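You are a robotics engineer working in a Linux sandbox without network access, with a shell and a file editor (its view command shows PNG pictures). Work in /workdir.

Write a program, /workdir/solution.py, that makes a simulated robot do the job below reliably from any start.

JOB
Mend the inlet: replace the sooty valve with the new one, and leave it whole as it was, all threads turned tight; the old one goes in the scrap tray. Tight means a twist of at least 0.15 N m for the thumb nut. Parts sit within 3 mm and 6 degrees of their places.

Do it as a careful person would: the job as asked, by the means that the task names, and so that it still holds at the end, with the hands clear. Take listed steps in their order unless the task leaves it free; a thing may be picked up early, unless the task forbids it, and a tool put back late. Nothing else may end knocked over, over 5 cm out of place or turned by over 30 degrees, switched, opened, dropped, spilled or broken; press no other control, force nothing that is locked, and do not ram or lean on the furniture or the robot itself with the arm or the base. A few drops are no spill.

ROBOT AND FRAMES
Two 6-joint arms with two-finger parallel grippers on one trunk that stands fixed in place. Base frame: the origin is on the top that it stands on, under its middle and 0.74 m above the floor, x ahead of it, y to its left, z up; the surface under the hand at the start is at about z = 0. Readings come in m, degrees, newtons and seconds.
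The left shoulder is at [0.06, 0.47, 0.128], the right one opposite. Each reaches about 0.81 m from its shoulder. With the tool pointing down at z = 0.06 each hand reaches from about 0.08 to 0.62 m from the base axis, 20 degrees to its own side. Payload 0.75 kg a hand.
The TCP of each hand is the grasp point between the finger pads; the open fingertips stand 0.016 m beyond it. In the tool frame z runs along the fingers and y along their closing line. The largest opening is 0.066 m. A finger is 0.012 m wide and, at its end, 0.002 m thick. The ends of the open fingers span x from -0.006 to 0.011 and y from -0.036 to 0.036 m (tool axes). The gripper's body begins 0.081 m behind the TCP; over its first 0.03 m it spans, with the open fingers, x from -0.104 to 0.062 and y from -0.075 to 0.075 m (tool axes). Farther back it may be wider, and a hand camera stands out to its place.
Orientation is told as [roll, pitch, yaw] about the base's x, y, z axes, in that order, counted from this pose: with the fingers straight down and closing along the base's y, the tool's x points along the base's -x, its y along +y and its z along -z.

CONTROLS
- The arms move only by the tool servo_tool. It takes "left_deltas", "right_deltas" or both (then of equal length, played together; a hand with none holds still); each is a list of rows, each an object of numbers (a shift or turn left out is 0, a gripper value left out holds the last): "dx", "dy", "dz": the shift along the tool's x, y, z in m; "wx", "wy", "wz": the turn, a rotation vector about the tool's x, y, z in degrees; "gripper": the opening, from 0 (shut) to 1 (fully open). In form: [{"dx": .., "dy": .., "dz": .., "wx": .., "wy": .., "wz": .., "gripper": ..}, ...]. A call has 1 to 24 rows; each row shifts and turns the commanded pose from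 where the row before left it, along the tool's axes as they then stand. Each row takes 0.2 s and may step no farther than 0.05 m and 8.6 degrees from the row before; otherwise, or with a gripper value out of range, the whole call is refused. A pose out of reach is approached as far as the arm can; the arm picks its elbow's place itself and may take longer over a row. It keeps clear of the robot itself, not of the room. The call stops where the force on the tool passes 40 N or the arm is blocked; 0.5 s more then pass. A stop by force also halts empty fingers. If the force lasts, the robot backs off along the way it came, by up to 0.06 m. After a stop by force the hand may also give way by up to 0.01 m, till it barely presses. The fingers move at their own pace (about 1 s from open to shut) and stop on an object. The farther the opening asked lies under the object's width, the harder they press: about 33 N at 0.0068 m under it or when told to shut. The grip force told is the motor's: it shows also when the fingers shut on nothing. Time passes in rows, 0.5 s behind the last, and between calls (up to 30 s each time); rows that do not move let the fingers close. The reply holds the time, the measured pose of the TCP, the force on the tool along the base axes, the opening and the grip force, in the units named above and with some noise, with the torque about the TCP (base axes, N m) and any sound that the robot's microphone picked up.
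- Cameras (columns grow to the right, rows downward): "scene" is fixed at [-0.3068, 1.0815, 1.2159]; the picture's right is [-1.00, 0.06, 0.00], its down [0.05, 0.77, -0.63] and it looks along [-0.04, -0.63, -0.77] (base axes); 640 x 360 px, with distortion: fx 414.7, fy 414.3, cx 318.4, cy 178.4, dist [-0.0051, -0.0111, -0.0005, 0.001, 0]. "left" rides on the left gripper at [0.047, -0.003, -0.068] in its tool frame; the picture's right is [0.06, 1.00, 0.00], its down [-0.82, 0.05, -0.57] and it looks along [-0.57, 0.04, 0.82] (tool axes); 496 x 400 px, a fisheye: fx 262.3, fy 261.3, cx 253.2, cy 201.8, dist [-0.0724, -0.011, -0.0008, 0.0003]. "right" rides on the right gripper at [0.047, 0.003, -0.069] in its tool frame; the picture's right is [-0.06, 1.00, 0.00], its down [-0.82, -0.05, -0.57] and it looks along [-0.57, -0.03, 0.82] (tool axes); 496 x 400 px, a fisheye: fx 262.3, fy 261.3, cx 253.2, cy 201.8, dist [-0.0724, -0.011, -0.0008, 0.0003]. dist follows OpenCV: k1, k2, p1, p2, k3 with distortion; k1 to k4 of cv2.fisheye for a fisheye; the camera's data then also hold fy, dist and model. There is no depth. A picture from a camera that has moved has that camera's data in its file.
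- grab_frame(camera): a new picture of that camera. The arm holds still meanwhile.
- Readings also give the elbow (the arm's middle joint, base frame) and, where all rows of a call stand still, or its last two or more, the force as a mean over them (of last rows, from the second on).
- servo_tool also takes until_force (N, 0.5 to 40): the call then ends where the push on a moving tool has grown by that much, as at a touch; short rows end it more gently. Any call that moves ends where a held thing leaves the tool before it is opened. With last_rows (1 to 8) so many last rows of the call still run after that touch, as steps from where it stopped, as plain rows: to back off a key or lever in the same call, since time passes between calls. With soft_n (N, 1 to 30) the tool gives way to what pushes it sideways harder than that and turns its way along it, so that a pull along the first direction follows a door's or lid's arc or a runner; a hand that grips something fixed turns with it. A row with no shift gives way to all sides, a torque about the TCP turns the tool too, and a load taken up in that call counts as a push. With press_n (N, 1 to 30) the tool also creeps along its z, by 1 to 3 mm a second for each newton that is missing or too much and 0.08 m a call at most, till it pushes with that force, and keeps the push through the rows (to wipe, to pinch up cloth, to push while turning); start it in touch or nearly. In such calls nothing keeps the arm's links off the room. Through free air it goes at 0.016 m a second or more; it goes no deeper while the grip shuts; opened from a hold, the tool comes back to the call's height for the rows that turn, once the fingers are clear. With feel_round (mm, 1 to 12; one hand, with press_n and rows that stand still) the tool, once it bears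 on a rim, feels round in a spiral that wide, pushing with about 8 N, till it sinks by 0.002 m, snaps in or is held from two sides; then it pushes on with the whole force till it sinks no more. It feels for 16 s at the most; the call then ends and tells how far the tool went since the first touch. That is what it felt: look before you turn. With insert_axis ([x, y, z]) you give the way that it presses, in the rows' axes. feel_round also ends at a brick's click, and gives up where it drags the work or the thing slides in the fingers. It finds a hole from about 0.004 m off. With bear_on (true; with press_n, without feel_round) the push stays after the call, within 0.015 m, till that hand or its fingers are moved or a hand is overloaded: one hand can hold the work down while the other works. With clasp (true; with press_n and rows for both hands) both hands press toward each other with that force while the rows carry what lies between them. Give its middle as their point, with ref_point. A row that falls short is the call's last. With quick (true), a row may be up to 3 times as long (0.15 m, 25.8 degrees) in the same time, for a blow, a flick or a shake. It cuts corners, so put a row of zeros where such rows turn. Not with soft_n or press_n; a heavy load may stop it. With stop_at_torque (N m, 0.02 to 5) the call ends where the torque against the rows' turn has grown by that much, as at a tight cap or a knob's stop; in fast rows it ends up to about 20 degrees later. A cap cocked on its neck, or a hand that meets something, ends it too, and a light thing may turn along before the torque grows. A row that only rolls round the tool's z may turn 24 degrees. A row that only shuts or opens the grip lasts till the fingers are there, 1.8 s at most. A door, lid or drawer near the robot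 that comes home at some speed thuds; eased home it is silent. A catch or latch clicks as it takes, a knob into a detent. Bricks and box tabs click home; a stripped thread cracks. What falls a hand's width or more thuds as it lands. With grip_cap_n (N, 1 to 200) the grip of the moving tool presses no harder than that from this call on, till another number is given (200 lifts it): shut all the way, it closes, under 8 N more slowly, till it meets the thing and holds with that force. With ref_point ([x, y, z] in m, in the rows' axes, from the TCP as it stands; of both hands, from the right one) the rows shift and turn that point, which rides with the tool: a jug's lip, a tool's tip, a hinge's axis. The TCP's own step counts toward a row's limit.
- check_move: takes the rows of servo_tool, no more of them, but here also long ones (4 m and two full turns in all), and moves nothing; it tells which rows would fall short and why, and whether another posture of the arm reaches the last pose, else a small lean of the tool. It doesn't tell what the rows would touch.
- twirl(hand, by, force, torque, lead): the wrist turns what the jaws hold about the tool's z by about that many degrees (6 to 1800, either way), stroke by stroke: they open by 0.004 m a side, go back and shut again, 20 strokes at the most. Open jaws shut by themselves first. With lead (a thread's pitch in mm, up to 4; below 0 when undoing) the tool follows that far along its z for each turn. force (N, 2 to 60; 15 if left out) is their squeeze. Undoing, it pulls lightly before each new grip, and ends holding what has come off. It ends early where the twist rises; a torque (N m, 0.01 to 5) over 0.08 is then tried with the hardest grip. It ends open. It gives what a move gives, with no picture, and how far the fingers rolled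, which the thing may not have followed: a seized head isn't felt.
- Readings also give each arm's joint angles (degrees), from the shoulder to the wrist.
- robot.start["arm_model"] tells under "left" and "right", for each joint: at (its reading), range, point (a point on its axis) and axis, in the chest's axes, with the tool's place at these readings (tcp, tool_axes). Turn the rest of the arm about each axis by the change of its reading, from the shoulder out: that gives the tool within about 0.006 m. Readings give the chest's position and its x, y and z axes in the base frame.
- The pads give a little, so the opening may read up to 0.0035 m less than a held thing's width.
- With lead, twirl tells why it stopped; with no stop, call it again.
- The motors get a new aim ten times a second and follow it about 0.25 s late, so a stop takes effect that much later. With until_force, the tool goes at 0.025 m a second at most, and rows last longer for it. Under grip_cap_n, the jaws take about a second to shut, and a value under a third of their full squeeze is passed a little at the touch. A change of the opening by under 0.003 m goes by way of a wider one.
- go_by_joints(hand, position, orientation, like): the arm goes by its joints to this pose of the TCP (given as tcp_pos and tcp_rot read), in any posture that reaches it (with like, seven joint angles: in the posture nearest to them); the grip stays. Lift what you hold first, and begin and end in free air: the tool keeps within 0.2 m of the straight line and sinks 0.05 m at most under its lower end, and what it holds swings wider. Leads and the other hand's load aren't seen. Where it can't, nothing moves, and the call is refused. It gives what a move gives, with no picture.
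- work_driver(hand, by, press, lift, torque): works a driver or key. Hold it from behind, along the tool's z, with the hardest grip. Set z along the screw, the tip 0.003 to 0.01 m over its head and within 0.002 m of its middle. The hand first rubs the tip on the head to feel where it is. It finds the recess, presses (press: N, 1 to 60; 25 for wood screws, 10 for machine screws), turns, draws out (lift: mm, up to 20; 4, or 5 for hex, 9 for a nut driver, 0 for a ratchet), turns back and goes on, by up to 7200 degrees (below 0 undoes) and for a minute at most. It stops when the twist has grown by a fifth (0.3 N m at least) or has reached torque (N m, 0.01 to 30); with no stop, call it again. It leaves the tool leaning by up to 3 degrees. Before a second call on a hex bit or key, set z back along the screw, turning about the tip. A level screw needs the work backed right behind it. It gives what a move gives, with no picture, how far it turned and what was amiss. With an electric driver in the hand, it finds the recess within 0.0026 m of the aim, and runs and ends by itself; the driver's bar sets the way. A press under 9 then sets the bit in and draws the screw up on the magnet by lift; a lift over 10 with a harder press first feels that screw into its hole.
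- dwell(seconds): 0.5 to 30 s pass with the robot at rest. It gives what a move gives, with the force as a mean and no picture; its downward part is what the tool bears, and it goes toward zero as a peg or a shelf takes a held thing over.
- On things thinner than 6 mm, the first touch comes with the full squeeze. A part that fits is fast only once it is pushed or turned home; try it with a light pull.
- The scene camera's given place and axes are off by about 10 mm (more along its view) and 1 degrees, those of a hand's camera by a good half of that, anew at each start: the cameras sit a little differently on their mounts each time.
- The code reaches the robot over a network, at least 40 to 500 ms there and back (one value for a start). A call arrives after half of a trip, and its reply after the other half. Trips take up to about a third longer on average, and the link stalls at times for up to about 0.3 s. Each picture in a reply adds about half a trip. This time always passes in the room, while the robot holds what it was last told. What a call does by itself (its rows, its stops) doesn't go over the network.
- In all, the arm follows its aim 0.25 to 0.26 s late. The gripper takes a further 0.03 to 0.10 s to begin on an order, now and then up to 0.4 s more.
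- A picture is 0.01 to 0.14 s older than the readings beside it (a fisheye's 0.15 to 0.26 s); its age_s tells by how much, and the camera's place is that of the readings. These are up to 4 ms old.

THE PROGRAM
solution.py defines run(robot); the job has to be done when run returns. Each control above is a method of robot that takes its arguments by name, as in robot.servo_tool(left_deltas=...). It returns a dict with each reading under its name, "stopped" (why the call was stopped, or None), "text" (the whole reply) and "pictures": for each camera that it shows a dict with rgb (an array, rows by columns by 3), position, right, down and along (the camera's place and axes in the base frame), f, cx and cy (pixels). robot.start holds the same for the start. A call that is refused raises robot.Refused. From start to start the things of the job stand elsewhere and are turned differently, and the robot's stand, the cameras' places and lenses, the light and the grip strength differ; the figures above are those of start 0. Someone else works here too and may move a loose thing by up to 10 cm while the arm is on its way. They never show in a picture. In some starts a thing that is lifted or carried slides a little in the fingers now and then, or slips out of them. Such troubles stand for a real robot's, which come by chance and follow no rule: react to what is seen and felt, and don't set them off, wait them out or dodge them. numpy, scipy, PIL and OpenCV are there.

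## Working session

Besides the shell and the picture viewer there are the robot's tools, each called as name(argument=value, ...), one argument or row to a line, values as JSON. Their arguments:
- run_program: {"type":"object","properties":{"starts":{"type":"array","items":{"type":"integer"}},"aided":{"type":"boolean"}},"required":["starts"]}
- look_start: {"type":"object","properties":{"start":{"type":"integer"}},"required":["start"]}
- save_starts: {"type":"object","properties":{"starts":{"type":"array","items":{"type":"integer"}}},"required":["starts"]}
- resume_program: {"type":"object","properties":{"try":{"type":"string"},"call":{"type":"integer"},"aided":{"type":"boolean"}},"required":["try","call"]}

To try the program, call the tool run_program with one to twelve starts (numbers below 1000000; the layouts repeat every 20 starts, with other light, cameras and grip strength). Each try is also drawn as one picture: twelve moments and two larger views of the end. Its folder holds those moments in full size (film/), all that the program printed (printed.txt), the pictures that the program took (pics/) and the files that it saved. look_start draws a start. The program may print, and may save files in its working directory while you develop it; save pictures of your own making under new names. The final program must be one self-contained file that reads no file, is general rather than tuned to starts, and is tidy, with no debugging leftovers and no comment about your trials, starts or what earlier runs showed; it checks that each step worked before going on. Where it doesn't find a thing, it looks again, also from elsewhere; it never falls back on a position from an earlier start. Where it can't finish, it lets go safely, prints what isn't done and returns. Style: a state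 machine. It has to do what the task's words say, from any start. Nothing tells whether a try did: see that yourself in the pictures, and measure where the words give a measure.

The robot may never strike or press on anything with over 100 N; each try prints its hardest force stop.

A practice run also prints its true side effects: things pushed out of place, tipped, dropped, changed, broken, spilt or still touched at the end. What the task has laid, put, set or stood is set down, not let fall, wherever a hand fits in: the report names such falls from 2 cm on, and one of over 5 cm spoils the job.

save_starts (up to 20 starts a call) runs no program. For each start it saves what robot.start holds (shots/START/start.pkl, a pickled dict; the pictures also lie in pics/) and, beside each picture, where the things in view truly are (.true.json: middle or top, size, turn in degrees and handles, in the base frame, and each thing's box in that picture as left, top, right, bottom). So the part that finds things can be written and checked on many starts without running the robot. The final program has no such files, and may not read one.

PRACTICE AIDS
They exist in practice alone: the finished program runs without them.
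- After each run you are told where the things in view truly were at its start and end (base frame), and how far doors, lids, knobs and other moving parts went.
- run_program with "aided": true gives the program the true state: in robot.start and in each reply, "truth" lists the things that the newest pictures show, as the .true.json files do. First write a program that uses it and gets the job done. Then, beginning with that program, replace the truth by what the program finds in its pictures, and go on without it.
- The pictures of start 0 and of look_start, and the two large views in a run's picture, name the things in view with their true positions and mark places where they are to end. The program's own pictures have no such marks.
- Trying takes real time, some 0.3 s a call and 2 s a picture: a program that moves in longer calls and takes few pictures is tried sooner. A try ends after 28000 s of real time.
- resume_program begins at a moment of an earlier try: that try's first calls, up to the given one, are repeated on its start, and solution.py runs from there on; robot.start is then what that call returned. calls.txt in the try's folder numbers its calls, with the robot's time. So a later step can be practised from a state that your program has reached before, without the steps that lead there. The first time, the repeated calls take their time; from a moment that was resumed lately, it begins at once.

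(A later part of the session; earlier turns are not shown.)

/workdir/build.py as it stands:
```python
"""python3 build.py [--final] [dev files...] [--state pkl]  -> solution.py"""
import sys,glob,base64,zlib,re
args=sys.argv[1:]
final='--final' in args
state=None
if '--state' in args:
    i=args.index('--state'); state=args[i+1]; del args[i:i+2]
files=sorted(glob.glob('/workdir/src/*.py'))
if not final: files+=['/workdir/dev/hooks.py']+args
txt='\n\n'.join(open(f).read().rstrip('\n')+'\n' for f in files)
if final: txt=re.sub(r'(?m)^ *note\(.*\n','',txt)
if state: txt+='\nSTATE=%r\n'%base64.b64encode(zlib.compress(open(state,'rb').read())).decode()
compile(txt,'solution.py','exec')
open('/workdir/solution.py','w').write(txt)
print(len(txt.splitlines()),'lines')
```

```bash
cd /workdir; python3 dev/show.py 032_start347 417 424 2>&1 | tail -3; sed -n 1,40p dev/show.py
```

```text
"""python3 dev/show.py RUN ids [-s scale] [-c cols] [-k crop] : pictures with the last fits drawn"""
import sys,glob,pickle,cv2,numpy as np,argparse
sys.path.insert(0,'/workdir/dev')
from mont import mont
a=argparse.ArgumentParser();a.add_argument('run');a.add_argument('ids',nargs='*');a.add_argument('-c',type=int,default=3);a.add_argument('-s',type=float,default=1.3);a.add_argument('-k',type=int,nargs=4);a.add_argument('-n',action='store_true');a.add_argument('-o',default='tmp/m.png');a.add_argument('-m',type=int,default=3)
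a=a.parse_args()
d=sorted(glob.glob('runs/%s*'%a.run))[0]
L=pickle.load(open(d+'/log.pkl','rb'))
fs=sorted(glob.glob(d+'/pics/*.png'),key=lambda f:int(f.split('/')[-1].split('_')[0]))
num=lambda f:int(f.split('/')[-1].split('_')[0])
calls=[c[0] for c in L['calls'] if c[1]=='grab_frame'];fs=[f for f in fs if num(f)>0];order=dict(zip(fs,calls));fs=list(order);num=order.get
if a.ids: fs=[f for i in a.ids for f in fs if int(i.split('-')[0])<=num(f)<=int(i.split('-')[-1])]
ims=[];s=a.s
for f in fs:
    im=cv2.resize(cv2.imread(f),None,fx=s,fy=s,interpolation=cv2.INTER_CUBIC)
    F=[x for x in L['fits'] if x['id'] and x['id'][0]==num(f) and x.get('keep',True)][-a.m:]
    if not a.n:
      for x in F:
        for p in x['all']: cv2.circle(im,tuple(((p+.5)*s-.5).round().astype(int)),1,(255,0,255),-1)
        for p,e in zip(x['px'],x['misses']): cv2.circle(im,tuple(((p+.5)*s-.5).round().astype(int)),1,(0,255,0) if abs(e)<1 else (0,255,255) if e>0 else (0,0,255),-1)
    if a.k: im=im[int(a.k[1]*s):int(a.k[3]*s),int(a.k[0]*s):int(a.k[2]*s)].copy()
    cv2.putText(im,str(num(f))+f.split('_')[-1][0]+' '+' '.join('%d/%d'%(x['good'],x['sought']) for x in F),(3,14),0,0.5,(0,255,255),1)
    ims.append(im)
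mont(ims,a.o,a.c)
```

```bash
cd /workdir; python3 build.py --final; cp solution.py tmp/final_B.py; rm -rf tmp/src_B; cp -r src tmp/src_B; diff tmp/final_A.py solution.py; awk 'length>140' solution.py | wc -l; grep -n "note(\|open(\|pickle\|truth" solution.py; python3 -m pyflakes solution.py 2>&1 | head; python3 -c "import solution"; head -30 solution.py
```

```text
2042 lines
381c381
<     for z, pad, width, leans, cost in [(0.03, (0, 0, 0.001), 0.022, [0], 0),
---
>     for z, pad, width, leans, cost in [(0.03, (0, 0, 0.0028), 0.022, [0], 0),
1058,1059c1058,1062
<     def look(self, arm, view=None, but=None):
<         """Takes a picture and corrects the belief by what it shows of the housing and the parts seated on it."""
---
>     def look(self, arm, view=None, but=()):
>         """Takes a picture and corrects the belief by what it shows of the housing and the parts seated on it.
> 
>         As a lost part may cover these, the housing alone serves then.
>         """
1065c1068
<         seated = [part for part in self.parts if self.seated(part) and part is not but]
---
>         seated = [part for part in self.parts if self.seated(part) and part not in but]
1083a1087,1088
>         elif seated and any(part.lost for part in self.parts):
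>             return self.look(arm, view, self.parts)
1085a1091,1098
>     def sight(self, arm, view, tool):
>         """How many edge points of the housing a loaded hand would see from a pose, counted across their worst direction."""
>         camera = tool @ arm.calibration.seat(self.belief.x)
>         blockers = hand_shapes(tool, arm.width)[1:] + [(arm.load.shape, tool @ arm.load.offset)]
>         normals = np.vstack([out[view.covers(view.pixels(apply(inverse(camera), points))), :2]
>                              for points, _, out, *_ in visible([(HOUSING, self.housing.pose)], blockers)(camera[:3, 3])])
>         return np.linalg.eigvalsh(normals.T @ normals)[0]
> 
1206c1219
<         fit = self.fit_part(arm, self.look(arm, but=part), part, part.place, spread((0.0012, 0.0012, 0.0005), (0.2, 0.2, 1)), 8)
---
>         fit = self.fit_part(arm, self.look(arm, but=[part]), part, part.place, spread((0.0012, 0.0012, 0.0005), (0.2, 0.2, 1)), 8)
1500,1501d1512
< # Where the hand steps in turn, along its own axes, to see the housing past a held valve.
< SIDE_STEPS = [(-0.05, 0, 0), (0, 0.05, 0), (0, -0.05, 0), (0.05, 0, 0)]
1635a1647,1657
>     def look_past(self, arm, near):
>         """Measures the housing from a tool pose close to near at which the held part leaves it in sight."""
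>         view, obstacles = self.check_hold(arm), self.obstacles(arm)
>         poses = [self.reachable(arm, shift(0.04 * i, 0.04 * j, 0) @ near) for i in range(-3, 4) for j in range(-4, 5)]
>         poses = [(50 * distance(T, near)[0] - min(self.sight(arm, view, T), 12), T) for T in poses
>                  if self.ease(arm, T) < np.inf and self.room(obstacles, T, arm.width, arm.load) > 0.008]
>         for _, T in sorted(poses, key=least)[:3]:
>             self.travel(arm, T)
>             if self.look(arm).anchored:
>                 return
> 
1645,1648c1667,1668
<         for aside in SIDE_STEPS if part is self.new else ():
<             self.travel(arm, self.reachable(arm, raised(goal(tips), 0.03) @ shift(aside)))
<             if self.look(arm).anchored:
<                 break
---
>         if part is self.new:
>             self.look_past(arm, goal(tips + 0.04))
1746c1766,1768
<             arm.roll(-SWING)
---
>             if not arm.roll(-SWING):
>                 nut.lose()
>                 raise Trouble(f"the turning of a thumb nut was stopped: {arm.stopped}")
0
python3.13: No module named pyflakes
"""Replaces the reed valve of the inlet.

Both thumb nuts and the manifold come off, the sooty valve goes in the scrap tray, the new valve and the manifold
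go over the studs, and the nuts are turned down till they are tight.

Every part is found by fitting its shape to the edges in the pictures of the hand cameras. The same pictures keep
correcting a model of where the soft arms truly are. The state machine, Job, chooses each step by how the parts
lie, so that after a slip or a drop it finds the part again and carries on from there.
"""

import itertools
from collections import Counter

import cv2
import numpy as np
from scipy.linalg import block_diag
from scipy.spatial import ConvexHull
from scipy.spatial.transform import Rotation

X, Y, Z = np.eye(3)
DOWN = np.diag([-1.0, 1.0, -1.0])


# ------------------------------------------------------------------ rigid motions

def pose(R=np.eye(3), p=(0, 0, 0)):
    T = np.eye(4)
    T[:3, :3], T[:3, 3] = R, p
    return T
```

run_program(
  starts=[401,402,403,406,407,410,411,413,416,417,418,419],
)

```text
start 401: the program ran to its end; ended at 1000 s after 432 calls; force stops 0; side effects: none; picture: runs/033_start401/film.png
truly, at the start (base frame, m): new valve middle [0.205, 0.18, 0.024], turned -6.0 degrees; inlet manifold middle [0.195, 0.02, 0.13], turned -90.0 degrees; thumb nut middle [0.21, 0.058, 0.135], turned -90.0 degrees; thumb nut middle [0.21, -0.018, 0.135], turned -90.0 degrees; sooty valve middle [0.21, 0.02, 0.094], turned -90.0 degrees; scrap tray top [0.16, -0.155, 0.016], turned -90.0 degrees; inlet housing middle [0.21, 0.02, 0.07], turned -90.0 degrees; reed valve leaflet middle [0.455, 0.086, 0.133], turned -87.0 degrees; reed valve board middle [0.21, 0.02, 0.021], turned -90.0 degrees; scrap tray middle [0.16, -0.155, 0.027], turned -90.0 degrees
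truly, at the end (base frame, m): new valve middle [0.211, 0.019, 0.094], turned -90.0 degrees; inlet manifold middle [0.196, 0.019, 0.13], turned -90.0 degrees; thumb nut middle [0.21, 0.057, 0.135], turned 104.0 degrees; thumb nut middle [0.21, -0.019, 0.135], turned 66.0 degrees; sooty valve middle [0.161, -0.156, 0.033], turned -90.0 degrees; scrap tray top [0.161, -0.154, 0.016], turned -90.0 degrees; workshop manual middle [0.455, -0.38, 0.009], turned -84.0 degrees; mug middle [0.5, -0.55, 0.048], turned -130.0 degrees; scrap tray middle [0.161, -0.154, 0.027], turned -90.0 degrees
Done: the new valve is in, both nuts are tight and the sooty valve lies in the scrap tray.

start 402: the program ran to its end; ended at 1055 s after 442 calls; force stops 0; side effects: none; picture: runs/033_start402/film.png
truly, at the start (base frame, m): new valve middle [0.082, 0.172, 0.021], turned 110.0 degrees; inlet manifold middle [0.195, -0.03, 0.13], turned -90.0 degrees; thumb nut middle [0.21, 0.008, 0.135], turned -90.0 degrees; thumb nut middle [0.21, -0.068, 0.135], turned -90.0 degrees; sooty valve middle [0.21, -0.03, 0.094], turned -90.0 degrees; scrap tray top [0.16, -0.205, 0.016], turned -90.0 degrees; inlet housing middle [0.21, -0.03, 0.07], turned -90.0 degrees; reed valve leaflet middle [0.452, -0.079, 0.133], turned -89.0 degrees; reed valve board middle [0.21, -0.03, 0.021], turned -90.0 degrees; scrap tray middle [0.16, -0.205, 0.027], turned -90.0 degrees; workshop manual middle [0.455, -0.43, 0.009], turned -84.0 degrees
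truly, at the end (base frame, m): new valve middle [0.211, -0.028, 0.094], turned -90.0 degrees; inlet manifold middle [0.197, -0.028, 0.13], turned -90.0 degrees; thumb nut middle [0.211, 0.01, 0.135], turned 51.0 degrees; thumb nut middle [0.211, -0.066, 0.135], turned 61.0 degrees; sooty valve middle [0.162, -0.2, 0.033], turned -89.0 degrees; scrap tray top [0.161, -0.203, 0.016], turned -90.0 degrees; workshop manual middle [0.455, -0.43, 0.009], turned -84.0 degrees; mug middle [0.5, -0.6, 0.048], turned -130.0 degrees; scrap tray middle [0.161, -0.203, 0.027], turned -90.0 degrees
Done: the new valve is in, both nuts are tight and the sooty valve lies in the scrap tray.

start 403: the program ran to its end; ended at 1196 s after 465 calls; force stops 0; side effects: none; picture: runs/033_start403/film.png
truly, at the start (base frame, m): new valve middle [0.215, 0.238, 0.024], turned 43.0 degrees; inlet manifold middle [0.295, 0.02, 0.13], turned -90.0 degrees; thumb nut middle [0.31, 0.058, 0.135], turned -90.0 degrees; thumb nut middle [0.31, -0.018, 0.135], turned -90.0 degrees; sooty valve middle [0.31, 0.02, 0.094], turned -90.0 degrees; scrap tray top [0.26, -0.155, 0.016], turned -90.0 degrees; inlet housing middle [0.31, 0.02, 0.07], turned -90.0 degrees; scrap tray middle [0.26, -0.155, 0.027], turned -90.0 degrees; reed valve board middle [0.31, 0.02, 0.021], turned -90.0 degrees; reed valve leaflet middle [0.567, 0.043, 0.133], turned -91.0 degrees
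truly, at the end (base frame, m): new valve middle [0.311, 0.021, 0.094], turned -90.0 degrees; inlet manifold middle [0.296, 0.019, 0.13], turned -91.0 degrees; thumb nut middle [0.31, 0.058, 0.135], turned 110.0 degrees; thumb nut middle [0.31, -0.018, 0.135], turned 50.0 degrees; sooty valve middle [0.262, -0.153, 0.033], turned -90.0 degrees; scrap tray top [0.26, -0.155, 0.016], turned -90.0 degrees; workshop manual middle [0.555, -0.38, 0.009], turned -84.0 degrees; mug middle [0.6, -0.55, 0.048], turned -130.0 degrees; scrap tray middle [0.26, -0.155, 0.027], turned -90.0 degrees
Done: the new valve is in, both nuts are tight and the sooty valve lies in the scrap tray.

start 406: the program ran to its end; ended at 1095 s after 496 calls; force stops 0; side effects: none; picture: runs/033_start406/film.png
truly, at the start (base frame, m): new valve middle [0.246, 0.077, 0.029], turned 74.0 degrees; inlet manifold middle [0.345, 0.02, 0.13], turned -90.0 degrees; thumb nut middle [0.36, 0.058, 0.135], turned -90.0 degrees; thumb nut middle [0.36, -0.018, 0.135], turned -90.0 degrees; sooty valve middle [0.36, 0.02, 0.094], turned -90.0 degrees; scrap tray top [0.31, -0.155, 0.016], turned -90.0 degrees; inlet housing middle [0.36, 0.02, 0.07], turned -90.0 degrees; scrap tray middle [0.31, -0.155, 0.027], turned -90.0 degrees; reed valve board middle [0.36, 0.02, 0.021], turned -90.0 degrees; reed valve leaflet middle [0.608, -0.001, 0.133], turned -94.0 degrees
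truly, at the end (base frame, m): new valve middle [0.36, 0.02, 0.094], turned 90.0 degrees; inlet manifold middle [0.345, 0.021, 0.13], turned -90.0 degrees; thumb nut middle [0.359, 0.059, 0.135], turned -11.0 degrees; thumb nut middle [0.36, -0.017, 0.135], turned -134.0 degrees; sooty valve middle [0.311, -0.151, 0.033], turned -89.0 degrees; scrap tray top [0.31, -0.154, 0.016], turned -90.0 degrees; scrap tray middle [0.31, -0.154, 0.027], turned -90.0 degrees; workshop manual middle [0.605, -0.38, 0.009], turned -84.0 degrees; mug middle [0.65, -0.55, 0.048], turned -130.0 degrees
Done: the new valve is in, both nuts are tight and the sooty valve lies in the scrap tray.

start 407: the program ran to its end; ended at 1079 s after 441 calls; force stops 0; side effects: none; picture: runs/033_start407/film.png
truly, at the start (base frame, m): new valve middle [0.229, 0.235, 0.021], turned 174.0 degrees; inlet manifold middle [0.196, -0.03, 0.13], turned -90.0 degrees; thumb nut middle [0.21, 0.008, 0.135], turned -90.0 degrees; thumb nut middle [0.21, -0.068, 0.135], turned -90.0 degrees; sooty valve middle [0.21, -0.03, 0.094], turned -90.0 degrees; scrap tray top [0.16, -0.205, 0.016], turned -90.0 degrees; inlet housing middle [0.21, -0.03, 0.07], turned -90.0 degrees; reed valve leaflet middle [0.455, -0.088, 0.133], turned -92.0 degrees; reed valve board middle [0.21, -0.03, 0.021], turned -90.0 degrees; scrap tray middle [0.16, -0.205, 0.027], turned -90.0 degrees
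truly, at the end (base frame, m): new valve middle [0.21, -0.029, 0.094], turned -90.0 degrees; inlet manifold middle [0.196, -0.029, 0.13], turned -90.0 degrees; thumb nut middle [0.211, 0.01, 0.135], turned 130.0 degrees; thumb nut middle [0.211, -0.066, 0.135], turned -54.0 degrees; sooty valve middle [0.161, -0.201, 0.033], turned -90.0 degrees; scrap tray top [0.161, -0.204, 0.016], turned -90.0 degrees; workshop manual middle [0.455, -0.43, 0.009], turned -84.0 degrees; mug middle [0.5, -0.6, 0.048], turned -130.0 degrees; scrap tray middle [0.161, -0.204, 0.027], turned -90.0 degrees
Done: the new valve is in, both nuts are tight and the sooty valve lies in the scrap tray.

start 410: the program ran to its end; ended at 1035 s after 454 calls; force stops 0; side effects: none; picture: runs/033_start410/film.png
truly, at the start (base frame, m): new valve middle [0.38, 0.165, 0.024], turned 30.0 degrees; inlet manifold middle [0.345, 0.02, 0.13], turned -90.0 degrees; thumb nut middle [0.36, 0.058, 0.135], turned -90.0 degrees; thumb nut middle [0.36, -0.018, 0.135], turned -90.0 degrees; sooty valve middle [0.36, 0.02, 0.094], turned -90.0 degrees; scrap tray top [0.31, -0.155, 0.016], turned -90.0 degrees; inlet housing middle [0.36, 0.02, 0.07], turned -90.0 degrees; scrap tray middle [0.31, -0.155, 0.027], turned -90.0 degrees; reed valve board middle [0.36, 0.02, 0.021], turned -90.0 degrees; reed valve leaflet middle [0.614, 0.015, 0.133], turned -89.0 degrees
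truly, at the end (base frame, m): new valve middle [0.361, 0.02, 0.094], turned 90.0 degrees; inlet manifold middle [0.345, 0.021, 0.13], turned -90.0 degrees; thumb nut middle [0.36, 0.059, 0.135], turned 73.0 degrees; thumb nut middle [0.36, -0.017, 0.135], turned 51.0 degrees; sooty valve middle [0.315, -0.151, 0.033], turned -92.0 degrees; scrap tray top [0.31, -0.154, 0.016], turned -90.0 degrees; scrap tray middle [0.31, -0.154, 0.027], turned -90.0 degrees; workshop manual middle [0.605, -0.38, 0.009], turned -84.0 degrees; mug middle [0.65, -0.55, 0.048], turned -130.0 degrees
Done: the new valve is in, both nuts are tight and the sooty valve lies in the scrap tray.

start 411: the program ran to its end; ended at 1078 s after 434 calls; force stops 0; side effects: none; picture: runs/033_start411/film.png
truly, at the start (base frame, m): new valve middle [0.086, 0.134, 0.012], turned -92.0 degrees; inlet manifold middle [0.246, -0.03, 0.13], turned -90.0 degrees; thumb nut middle [0.26, 0.008, 0.135], turned -90.0 degrees; thumb nut middle [0.26, -0.068, 0.135], turned -90.0 degrees; sooty valve middle [0.26, -0.03, 0.094], turned -90.0 degrees; scrap tray top [0.21, -0.205, 0.016], turned -90.0 degrees; scrap tray middle [0.21, -0.205, 0.027], turned -90.0 degrees; inlet housing middle [0.26, -0.03, 0.07], turned -90.0 degrees; reed valve board middle [0.26, -0.03, 0.021], turned -90.0 degrees; reed valve leaflet middle [0.508, -0.009, 0.133], turned -91.0 degrees; workshop manual middle [0.505, -0.43, 0.009], turned -84.0 degrees
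truly, at the end (base frame, m): new valve middle [0.261, -0.031, 0.094], turned -90.0 degrees; inlet manifold middle [0.247, -0.031, 0.13], turned -90.0 degrees; thumb nut middle [0.261, 0.008, 0.135], turned 115.0 degrees; thumb nut middle [0.26, -0.068, 0.135], turned 42.0 degrees; sooty valve middle [0.212, -0.203, 0.033], turned -89.0 degrees; scrap tray top [0.211, -0.205, 0.016], turned -90.0 degrees; workshop manual middle [0.505, -0.43, 0.009], turned -84.0 degrees; mug middle [0.55, -0.6, 0.048], turned -130.0 degrees; scrap tray middle [0.211, -0.205, 0.027], turned -90.0 degrees
Done: the new valve is in, both nuts are tight and the sooty valve lies in the scrap tray.

start 413: the program ran to its end; ended at 1053 s after 460 calls; force stops 0; side effects: none; picture: runs/033_start413/film.png
truly, at the start (base frame, m): new valve middle [0.154, 0.174, 0.012], turned 137.0 degrees; inlet manifold middle [0.295, 0.02, 0.13], turned -90.0 degrees; thumb nut middle [0.31, 0.058, 0.135], turned -90.0 degrees; thumb nut middle [0.31, -0.018, 0.135], turned -90.0 degrees; sooty valve middle [0.31, 0.02, 0.094], turned -90.0 degrees; scrap tray top [0.26, -0.155, 0.016], turned -90.0 degrees; inlet housing middle [0.31, 0.02, 0.07], turned -90.0 degrees; scrap tray middle [0.26, -0.155, 0.027], turned -90.0 degrees; reed valve board middle [0.31, 0.02, 0.021], turned -90.0 degrees; reed valve leaflet middle [0.545, 0.015, 0.133], turned -90.0 degrees
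truly, at the end (base frame, m): new valve middle [0.31, 0.019, 0.094], turned 90.0 degrees; inlet manifold middle [0.295, 0.019, 0.13], turned -90.0 degrees; thumb nut middle [0.31, 0.057, 0.135], turned 84.0 degrees; thumb nut middle [0.31, -0.019, 0.135], turned 41.0 degrees; sooty valve middle [0.261, -0.153, 0.033], turned -90.0 degrees; scrap tray top [0.26, -0.155, 0.016], turned -90.0 degrees; workshop manual middle [0.555, -0.38, 0.009], turned -84.0 degrees; mug middle [0.6, -0.55, 0.048], turned -130.0 degrees; scrap tray middle [0.26, -0.155, 0.027], turned -90.0 degrees
Done: the new valve is in, both nuts are tight and the sooty valve lies in the scrap tray.

start 416: the program ran to its end; ended at 1188 s after 487 calls; force stops 0; side effects: none; picture: runs/033_start416/film.png
truly, at the start (base frame, m): new valve middle [0.087, 0.05, 0.012], turned 100.0 degrees; inlet manifold middle [0.245, 0.02, 0.13], turned -90.0 degrees; thumb nut middle [0.26, 0.058, 0.135], turned -90.0 degrees; thumb nut middle [0.26, -0.018, 0.135], turned -90.0 degrees; sooty valve middle [0.26, 0.02, 0.094], turned -90.0 degrees; scrap tray top [0.21, -0.155, 0.016], turned -90.0 degrees; inlet housing middle [0.26, 0.02, 0.07], turned -90.0 degrees; scrap tray middle [0.21, -0.155, 0.027], turned -90.0 degrees; reed valve board middle [0.26, 0.02, 0.021], turned -90.0 degrees; reed valve leaflet middle [0.504, 0.045, 0.133], turned -91.0 degrees; workshop manual middle [0.505, -0.38, 0.009], turned -84.0 degrees
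truly, at the end (base frame, m): new valve middle [0.261, 0.021, 0.094], turned -90.0 degrees; inlet manifold middle [0.245, 0.021, 0.13], turned -90.0 degrees; thumb nut middle [0.26, 0.058, 0.135], turned -141.0 degrees; thumb nut middle [0.26, -0.018, 0.135], turned 3.0 degrees; sooty valve middle [0.213, -0.152, 0.033], turned -90.0 degrees; scrap tray top [0.21, -0.154, 0.016], turned -90.0 degrees; workshop manual middle [0.505, -0.38, 0.009], turned -84.0 degrees; mug middle [0.55, -0.55, 0.048], turned -130.0 degrees; scrap tray middle [0.21, -0.154, 0.027], turned -90.0 degrees
Done: the new valve is in, both nuts are tight and the sooty valve lies in the scrap tray.

start 417: the program ran to its end; ended at 995 s after 449 calls; force stops 0; side effects: none; picture: runs/033_start417/film.png
truly, at the start (base frame, m): new valve middle [0.142, 0.086, 0.029], turned -85.0 degrees; inlet manifold middle [0.246, -0.03, 0.13], turned -90.0 degrees; thumb nut middle [0.26, 0.008, 0.135], turned -90.0 degrees; thumb nut middle [0.26, -0.068, 0.135], turned -90.0 degrees; sooty valve middle [0.26, -0.03, 0.094], turned -90.0 degrees; scrap tray top [0.21, -0.205, 0.016], turned -90.0 degrees; scrap tray middle [0.21, -0.205, 0.027], turned -90.0 degrees; inlet housing middle [0.26, -0.03, 0.07], turned -90.0 degrees; reed valve leaflet middle [0.506, -0.061, 0.133], turned -92.0 degrees; reed valve board middle [0.26, -0.03, 0.021], turned -90.0 degrees; workshop manual middle [0.505, -0.43, 0.009], turned -84.0 degrees
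truly, at the end (base frame, m): new valve middle [0.261, -0.031, 0.094], turned -90.0 degrees; inlet manifold middle [0.246, -0.032, 0.13], turned -89.0 degrees; thumb nut middle [0.26, 0.007, 0.135], turned 107.0 degrees; thumb nut middle [0.26, -0.069, 0.135], turned 58.0 degrees; sooty valve middle [0.212, -0.204, 0.033], turned -90.0 degrees; scrap tray top [0.21, -0.205, 0.016], turned -90.0 degrees; workshop manual middle [0.505, -0.43, 0.009], turned -84.0 degrees; scrap tray middle [0.21, -0.205, 0.027], turned -90.0 degrees; mug middle [0.55, -0.6, 0.048], turned -130.0 degrees
Done: the new valve is in, both nuts are tight and the sooty valve lies in the scrap tray.

start 418: the program ran to its end; ended at 1128 s after 468 calls; force stops 0; side effects: none; picture: runs/033_start418/film.png
truly, at the start (base frame, m): new valve middle [0.216, 0.131, 0.029], turned -177.0 degrees; inlet manifold middle [0.245, 0.02, 0.13], turned -90.0 degrees; thumb nut middle [0.26, 0.058, 0.135], turned -90.0 degrees; thumb nut middle [0.26, -0.018, 0.135], turned -90.0 degrees; sooty valve middle [0.26, 0.02, 0.094], turned -90.0 degrees; scrap tray top [0.21, -0.155, 0.016], turned -90.0 degrees; inlet housing middle [0.26, 0.02, 0.07], turned -90.0 degrees; scrap tray middle [0.21, -0.155, 0.027], turned -90.0 degrees; reed valve board middle [0.26, 0.02, 0.021], turned -90.0 degrees; reed valve leaflet middle [0.507, -0.008, 0.133], turned -89.0 degrees
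truly, at the end (base frame, m): new valve middle [0.26, 0.021, 0.094], turned 90.0 degrees; inlet manifold middle [0.245, 0.02, 0.13], turned -90.0 degrees; thumb nut middle [0.26, 0.058, 0.135], turned 107.0 degrees; thumb nut middle [0.26, -0.018, 0.135], turned 118.0 degrees; sooty valve middle [0.212, -0.153, 0.033], turned -89.0 degrees; scrap tray top [0.21, -0.155, 0.016], turned -90.0 degrees; workshop manual middle [0.505, -0.38, 0.009], turned -84.0 degrees; mug middle [0.55, -0.55, 0.048], turned -130.0 degrees; scrap tray middle [0.21, -0.155, 0.027], turned -90.0 degrees
Done: the new valve is in, both nuts are tight and the sooty valve lies in the scrap tray.

start 419: the program ran to its end; ended at 1077 s after 454 calls; force stops 0; side effects: none; picture: runs/033_start419/film.png
truly, at the start (base frame, m): new valve middle [0.135, 0.214, 0.021], turned -97.0 degrees; inlet manifold middle [0.245, 0.02, 0.13], turned -90.0 degrees; thumb nut middle [0.26, 0.058, 0.135], turned -90.0 degrees; thumb nut middle [0.26, -0.018, 0.135], turned -90.0 degrees; sooty valve middle [0.26, 0.02, 0.094], turned -90.0 degrees; scrap tray top [0.21, -0.155, 0.016], turned -90.0 degrees; inlet housing middle [0.26, 0.02, 0.07], turned -90.0 degrees; scrap tray middle [0.21, -0.155, 0.027], turned -90.0 degrees; reed valve board middle [0.26, 0.02, 0.021], turned -90.0 degrees; reed valve leaflet middle [0.513, 0.024, 0.133], turned -88.0 degrees
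truly, at the end (base frame, m): new valve middle [0.261, 0.021, 0.094], turned 90.0 degrees; inlet manifold middle [0.246, 0.021, 0.13], turned -90.0 degrees; thumb nut middle [0.26, 0.059, 0.135], turned 50.0 degrees; thumb nut middle [0.26, -0.017, 0.135], turned 135.0 degrees; sooty valve middle [0.211, -0.151, 0.033], turned -89.0 degrees; scrap tray top [0.21, -0.154, 0.016], turned -90.0 degrees; workshop manual middle [0.505, -0.38, 0.009], turned -84.0 degrees; mug middle [0.55, -0.55, 0.048], turned -130.0 degrees; scrap tray middle [0.21, -0.154, 0.027], turned -90.0 degrees
Done: the new valve is in, both nuts are tight and the sooty valve lies in the scrap tray.
```

View /workdir/runs/033_start410/film.png

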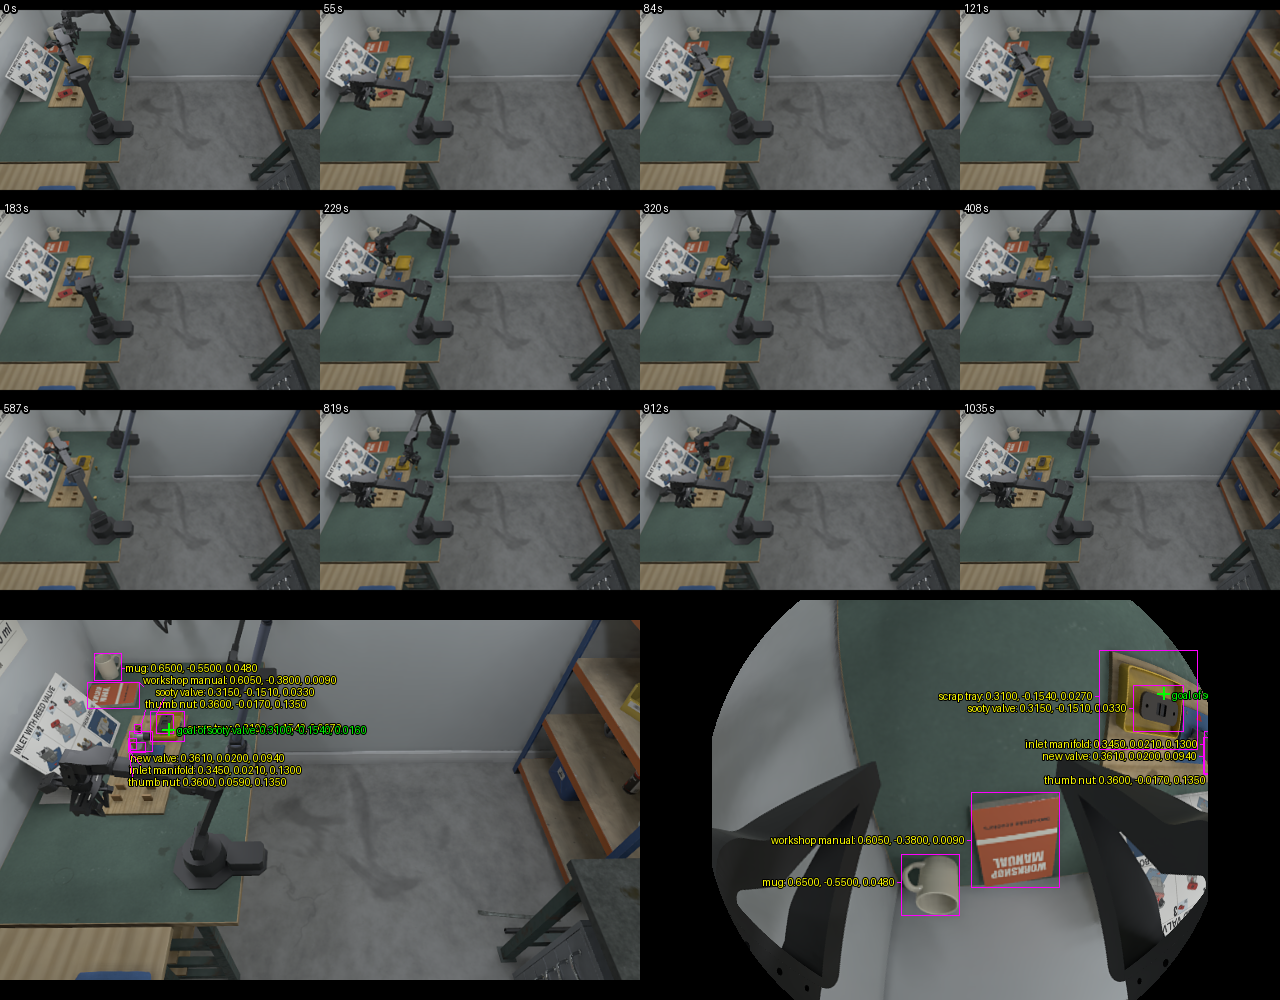

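```bash
cd /workdir; cmp solution.py tmp/final_B.py && echo same; cat runs/033_*/printed.txt | sort | uniq -c; ls runs/033_start410 runs/033_start410/film; grep -n "^\s*#" solution.py | grep -v -- "-----" | cut -c1-160; grep -n "  # " solution.py | cut -c1-160
```

```text
same
     12 Done: the new valve is in, both nuts are tight and the sooty valve lies in the scrap tray.
runs/033_start410:
calls.txt
film
film.png
pics
printed.txt
solution.py

runs/033_start410/film:
00_0s.png
01_55s.png
02_84s.png
03_121s.png
04_183s.png
05_229s.png
06_320s.png
07_408s.png
08_587s.png
09_819s.png
10_912s.png
11_1035s.png
246:# The bench frame has its origin on the table under the housing as it first stands, y along the studs
247:# and x against the red arrow. A part's frame has its origin in the face that it is seated on.
304:# The hands keep out of the places of the leaflet, the manual, the mug and the wall.
308:# In the base frame: the mast and the feet of the arms.
313:# The finger on the tool's +y side, with y counted from half the opening.
321:# Hand and wrist behind the fingers, with a margin.
367:# A valve whose longer end points into the camera hides the studs, so that such a grasp is not firm.
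460:# For each colour that is sought, the colours of the things that may be taken for it.
1051:    # ---- seeing
1245:    # ---- moving
1511:# Where to aim in turn beside the studs, with x outward from the shoulder: the soft arm swings out a little as it sinks.
1051:    # ---- seeing
1245:    # ---- moving
1713:SWING = 150             # the wrist rolls from this many degrees on one side to as many on the other
1715:TIGHT = 0.24            # N m: the 0.15 asked for, the wrist's own friction and a margin
```

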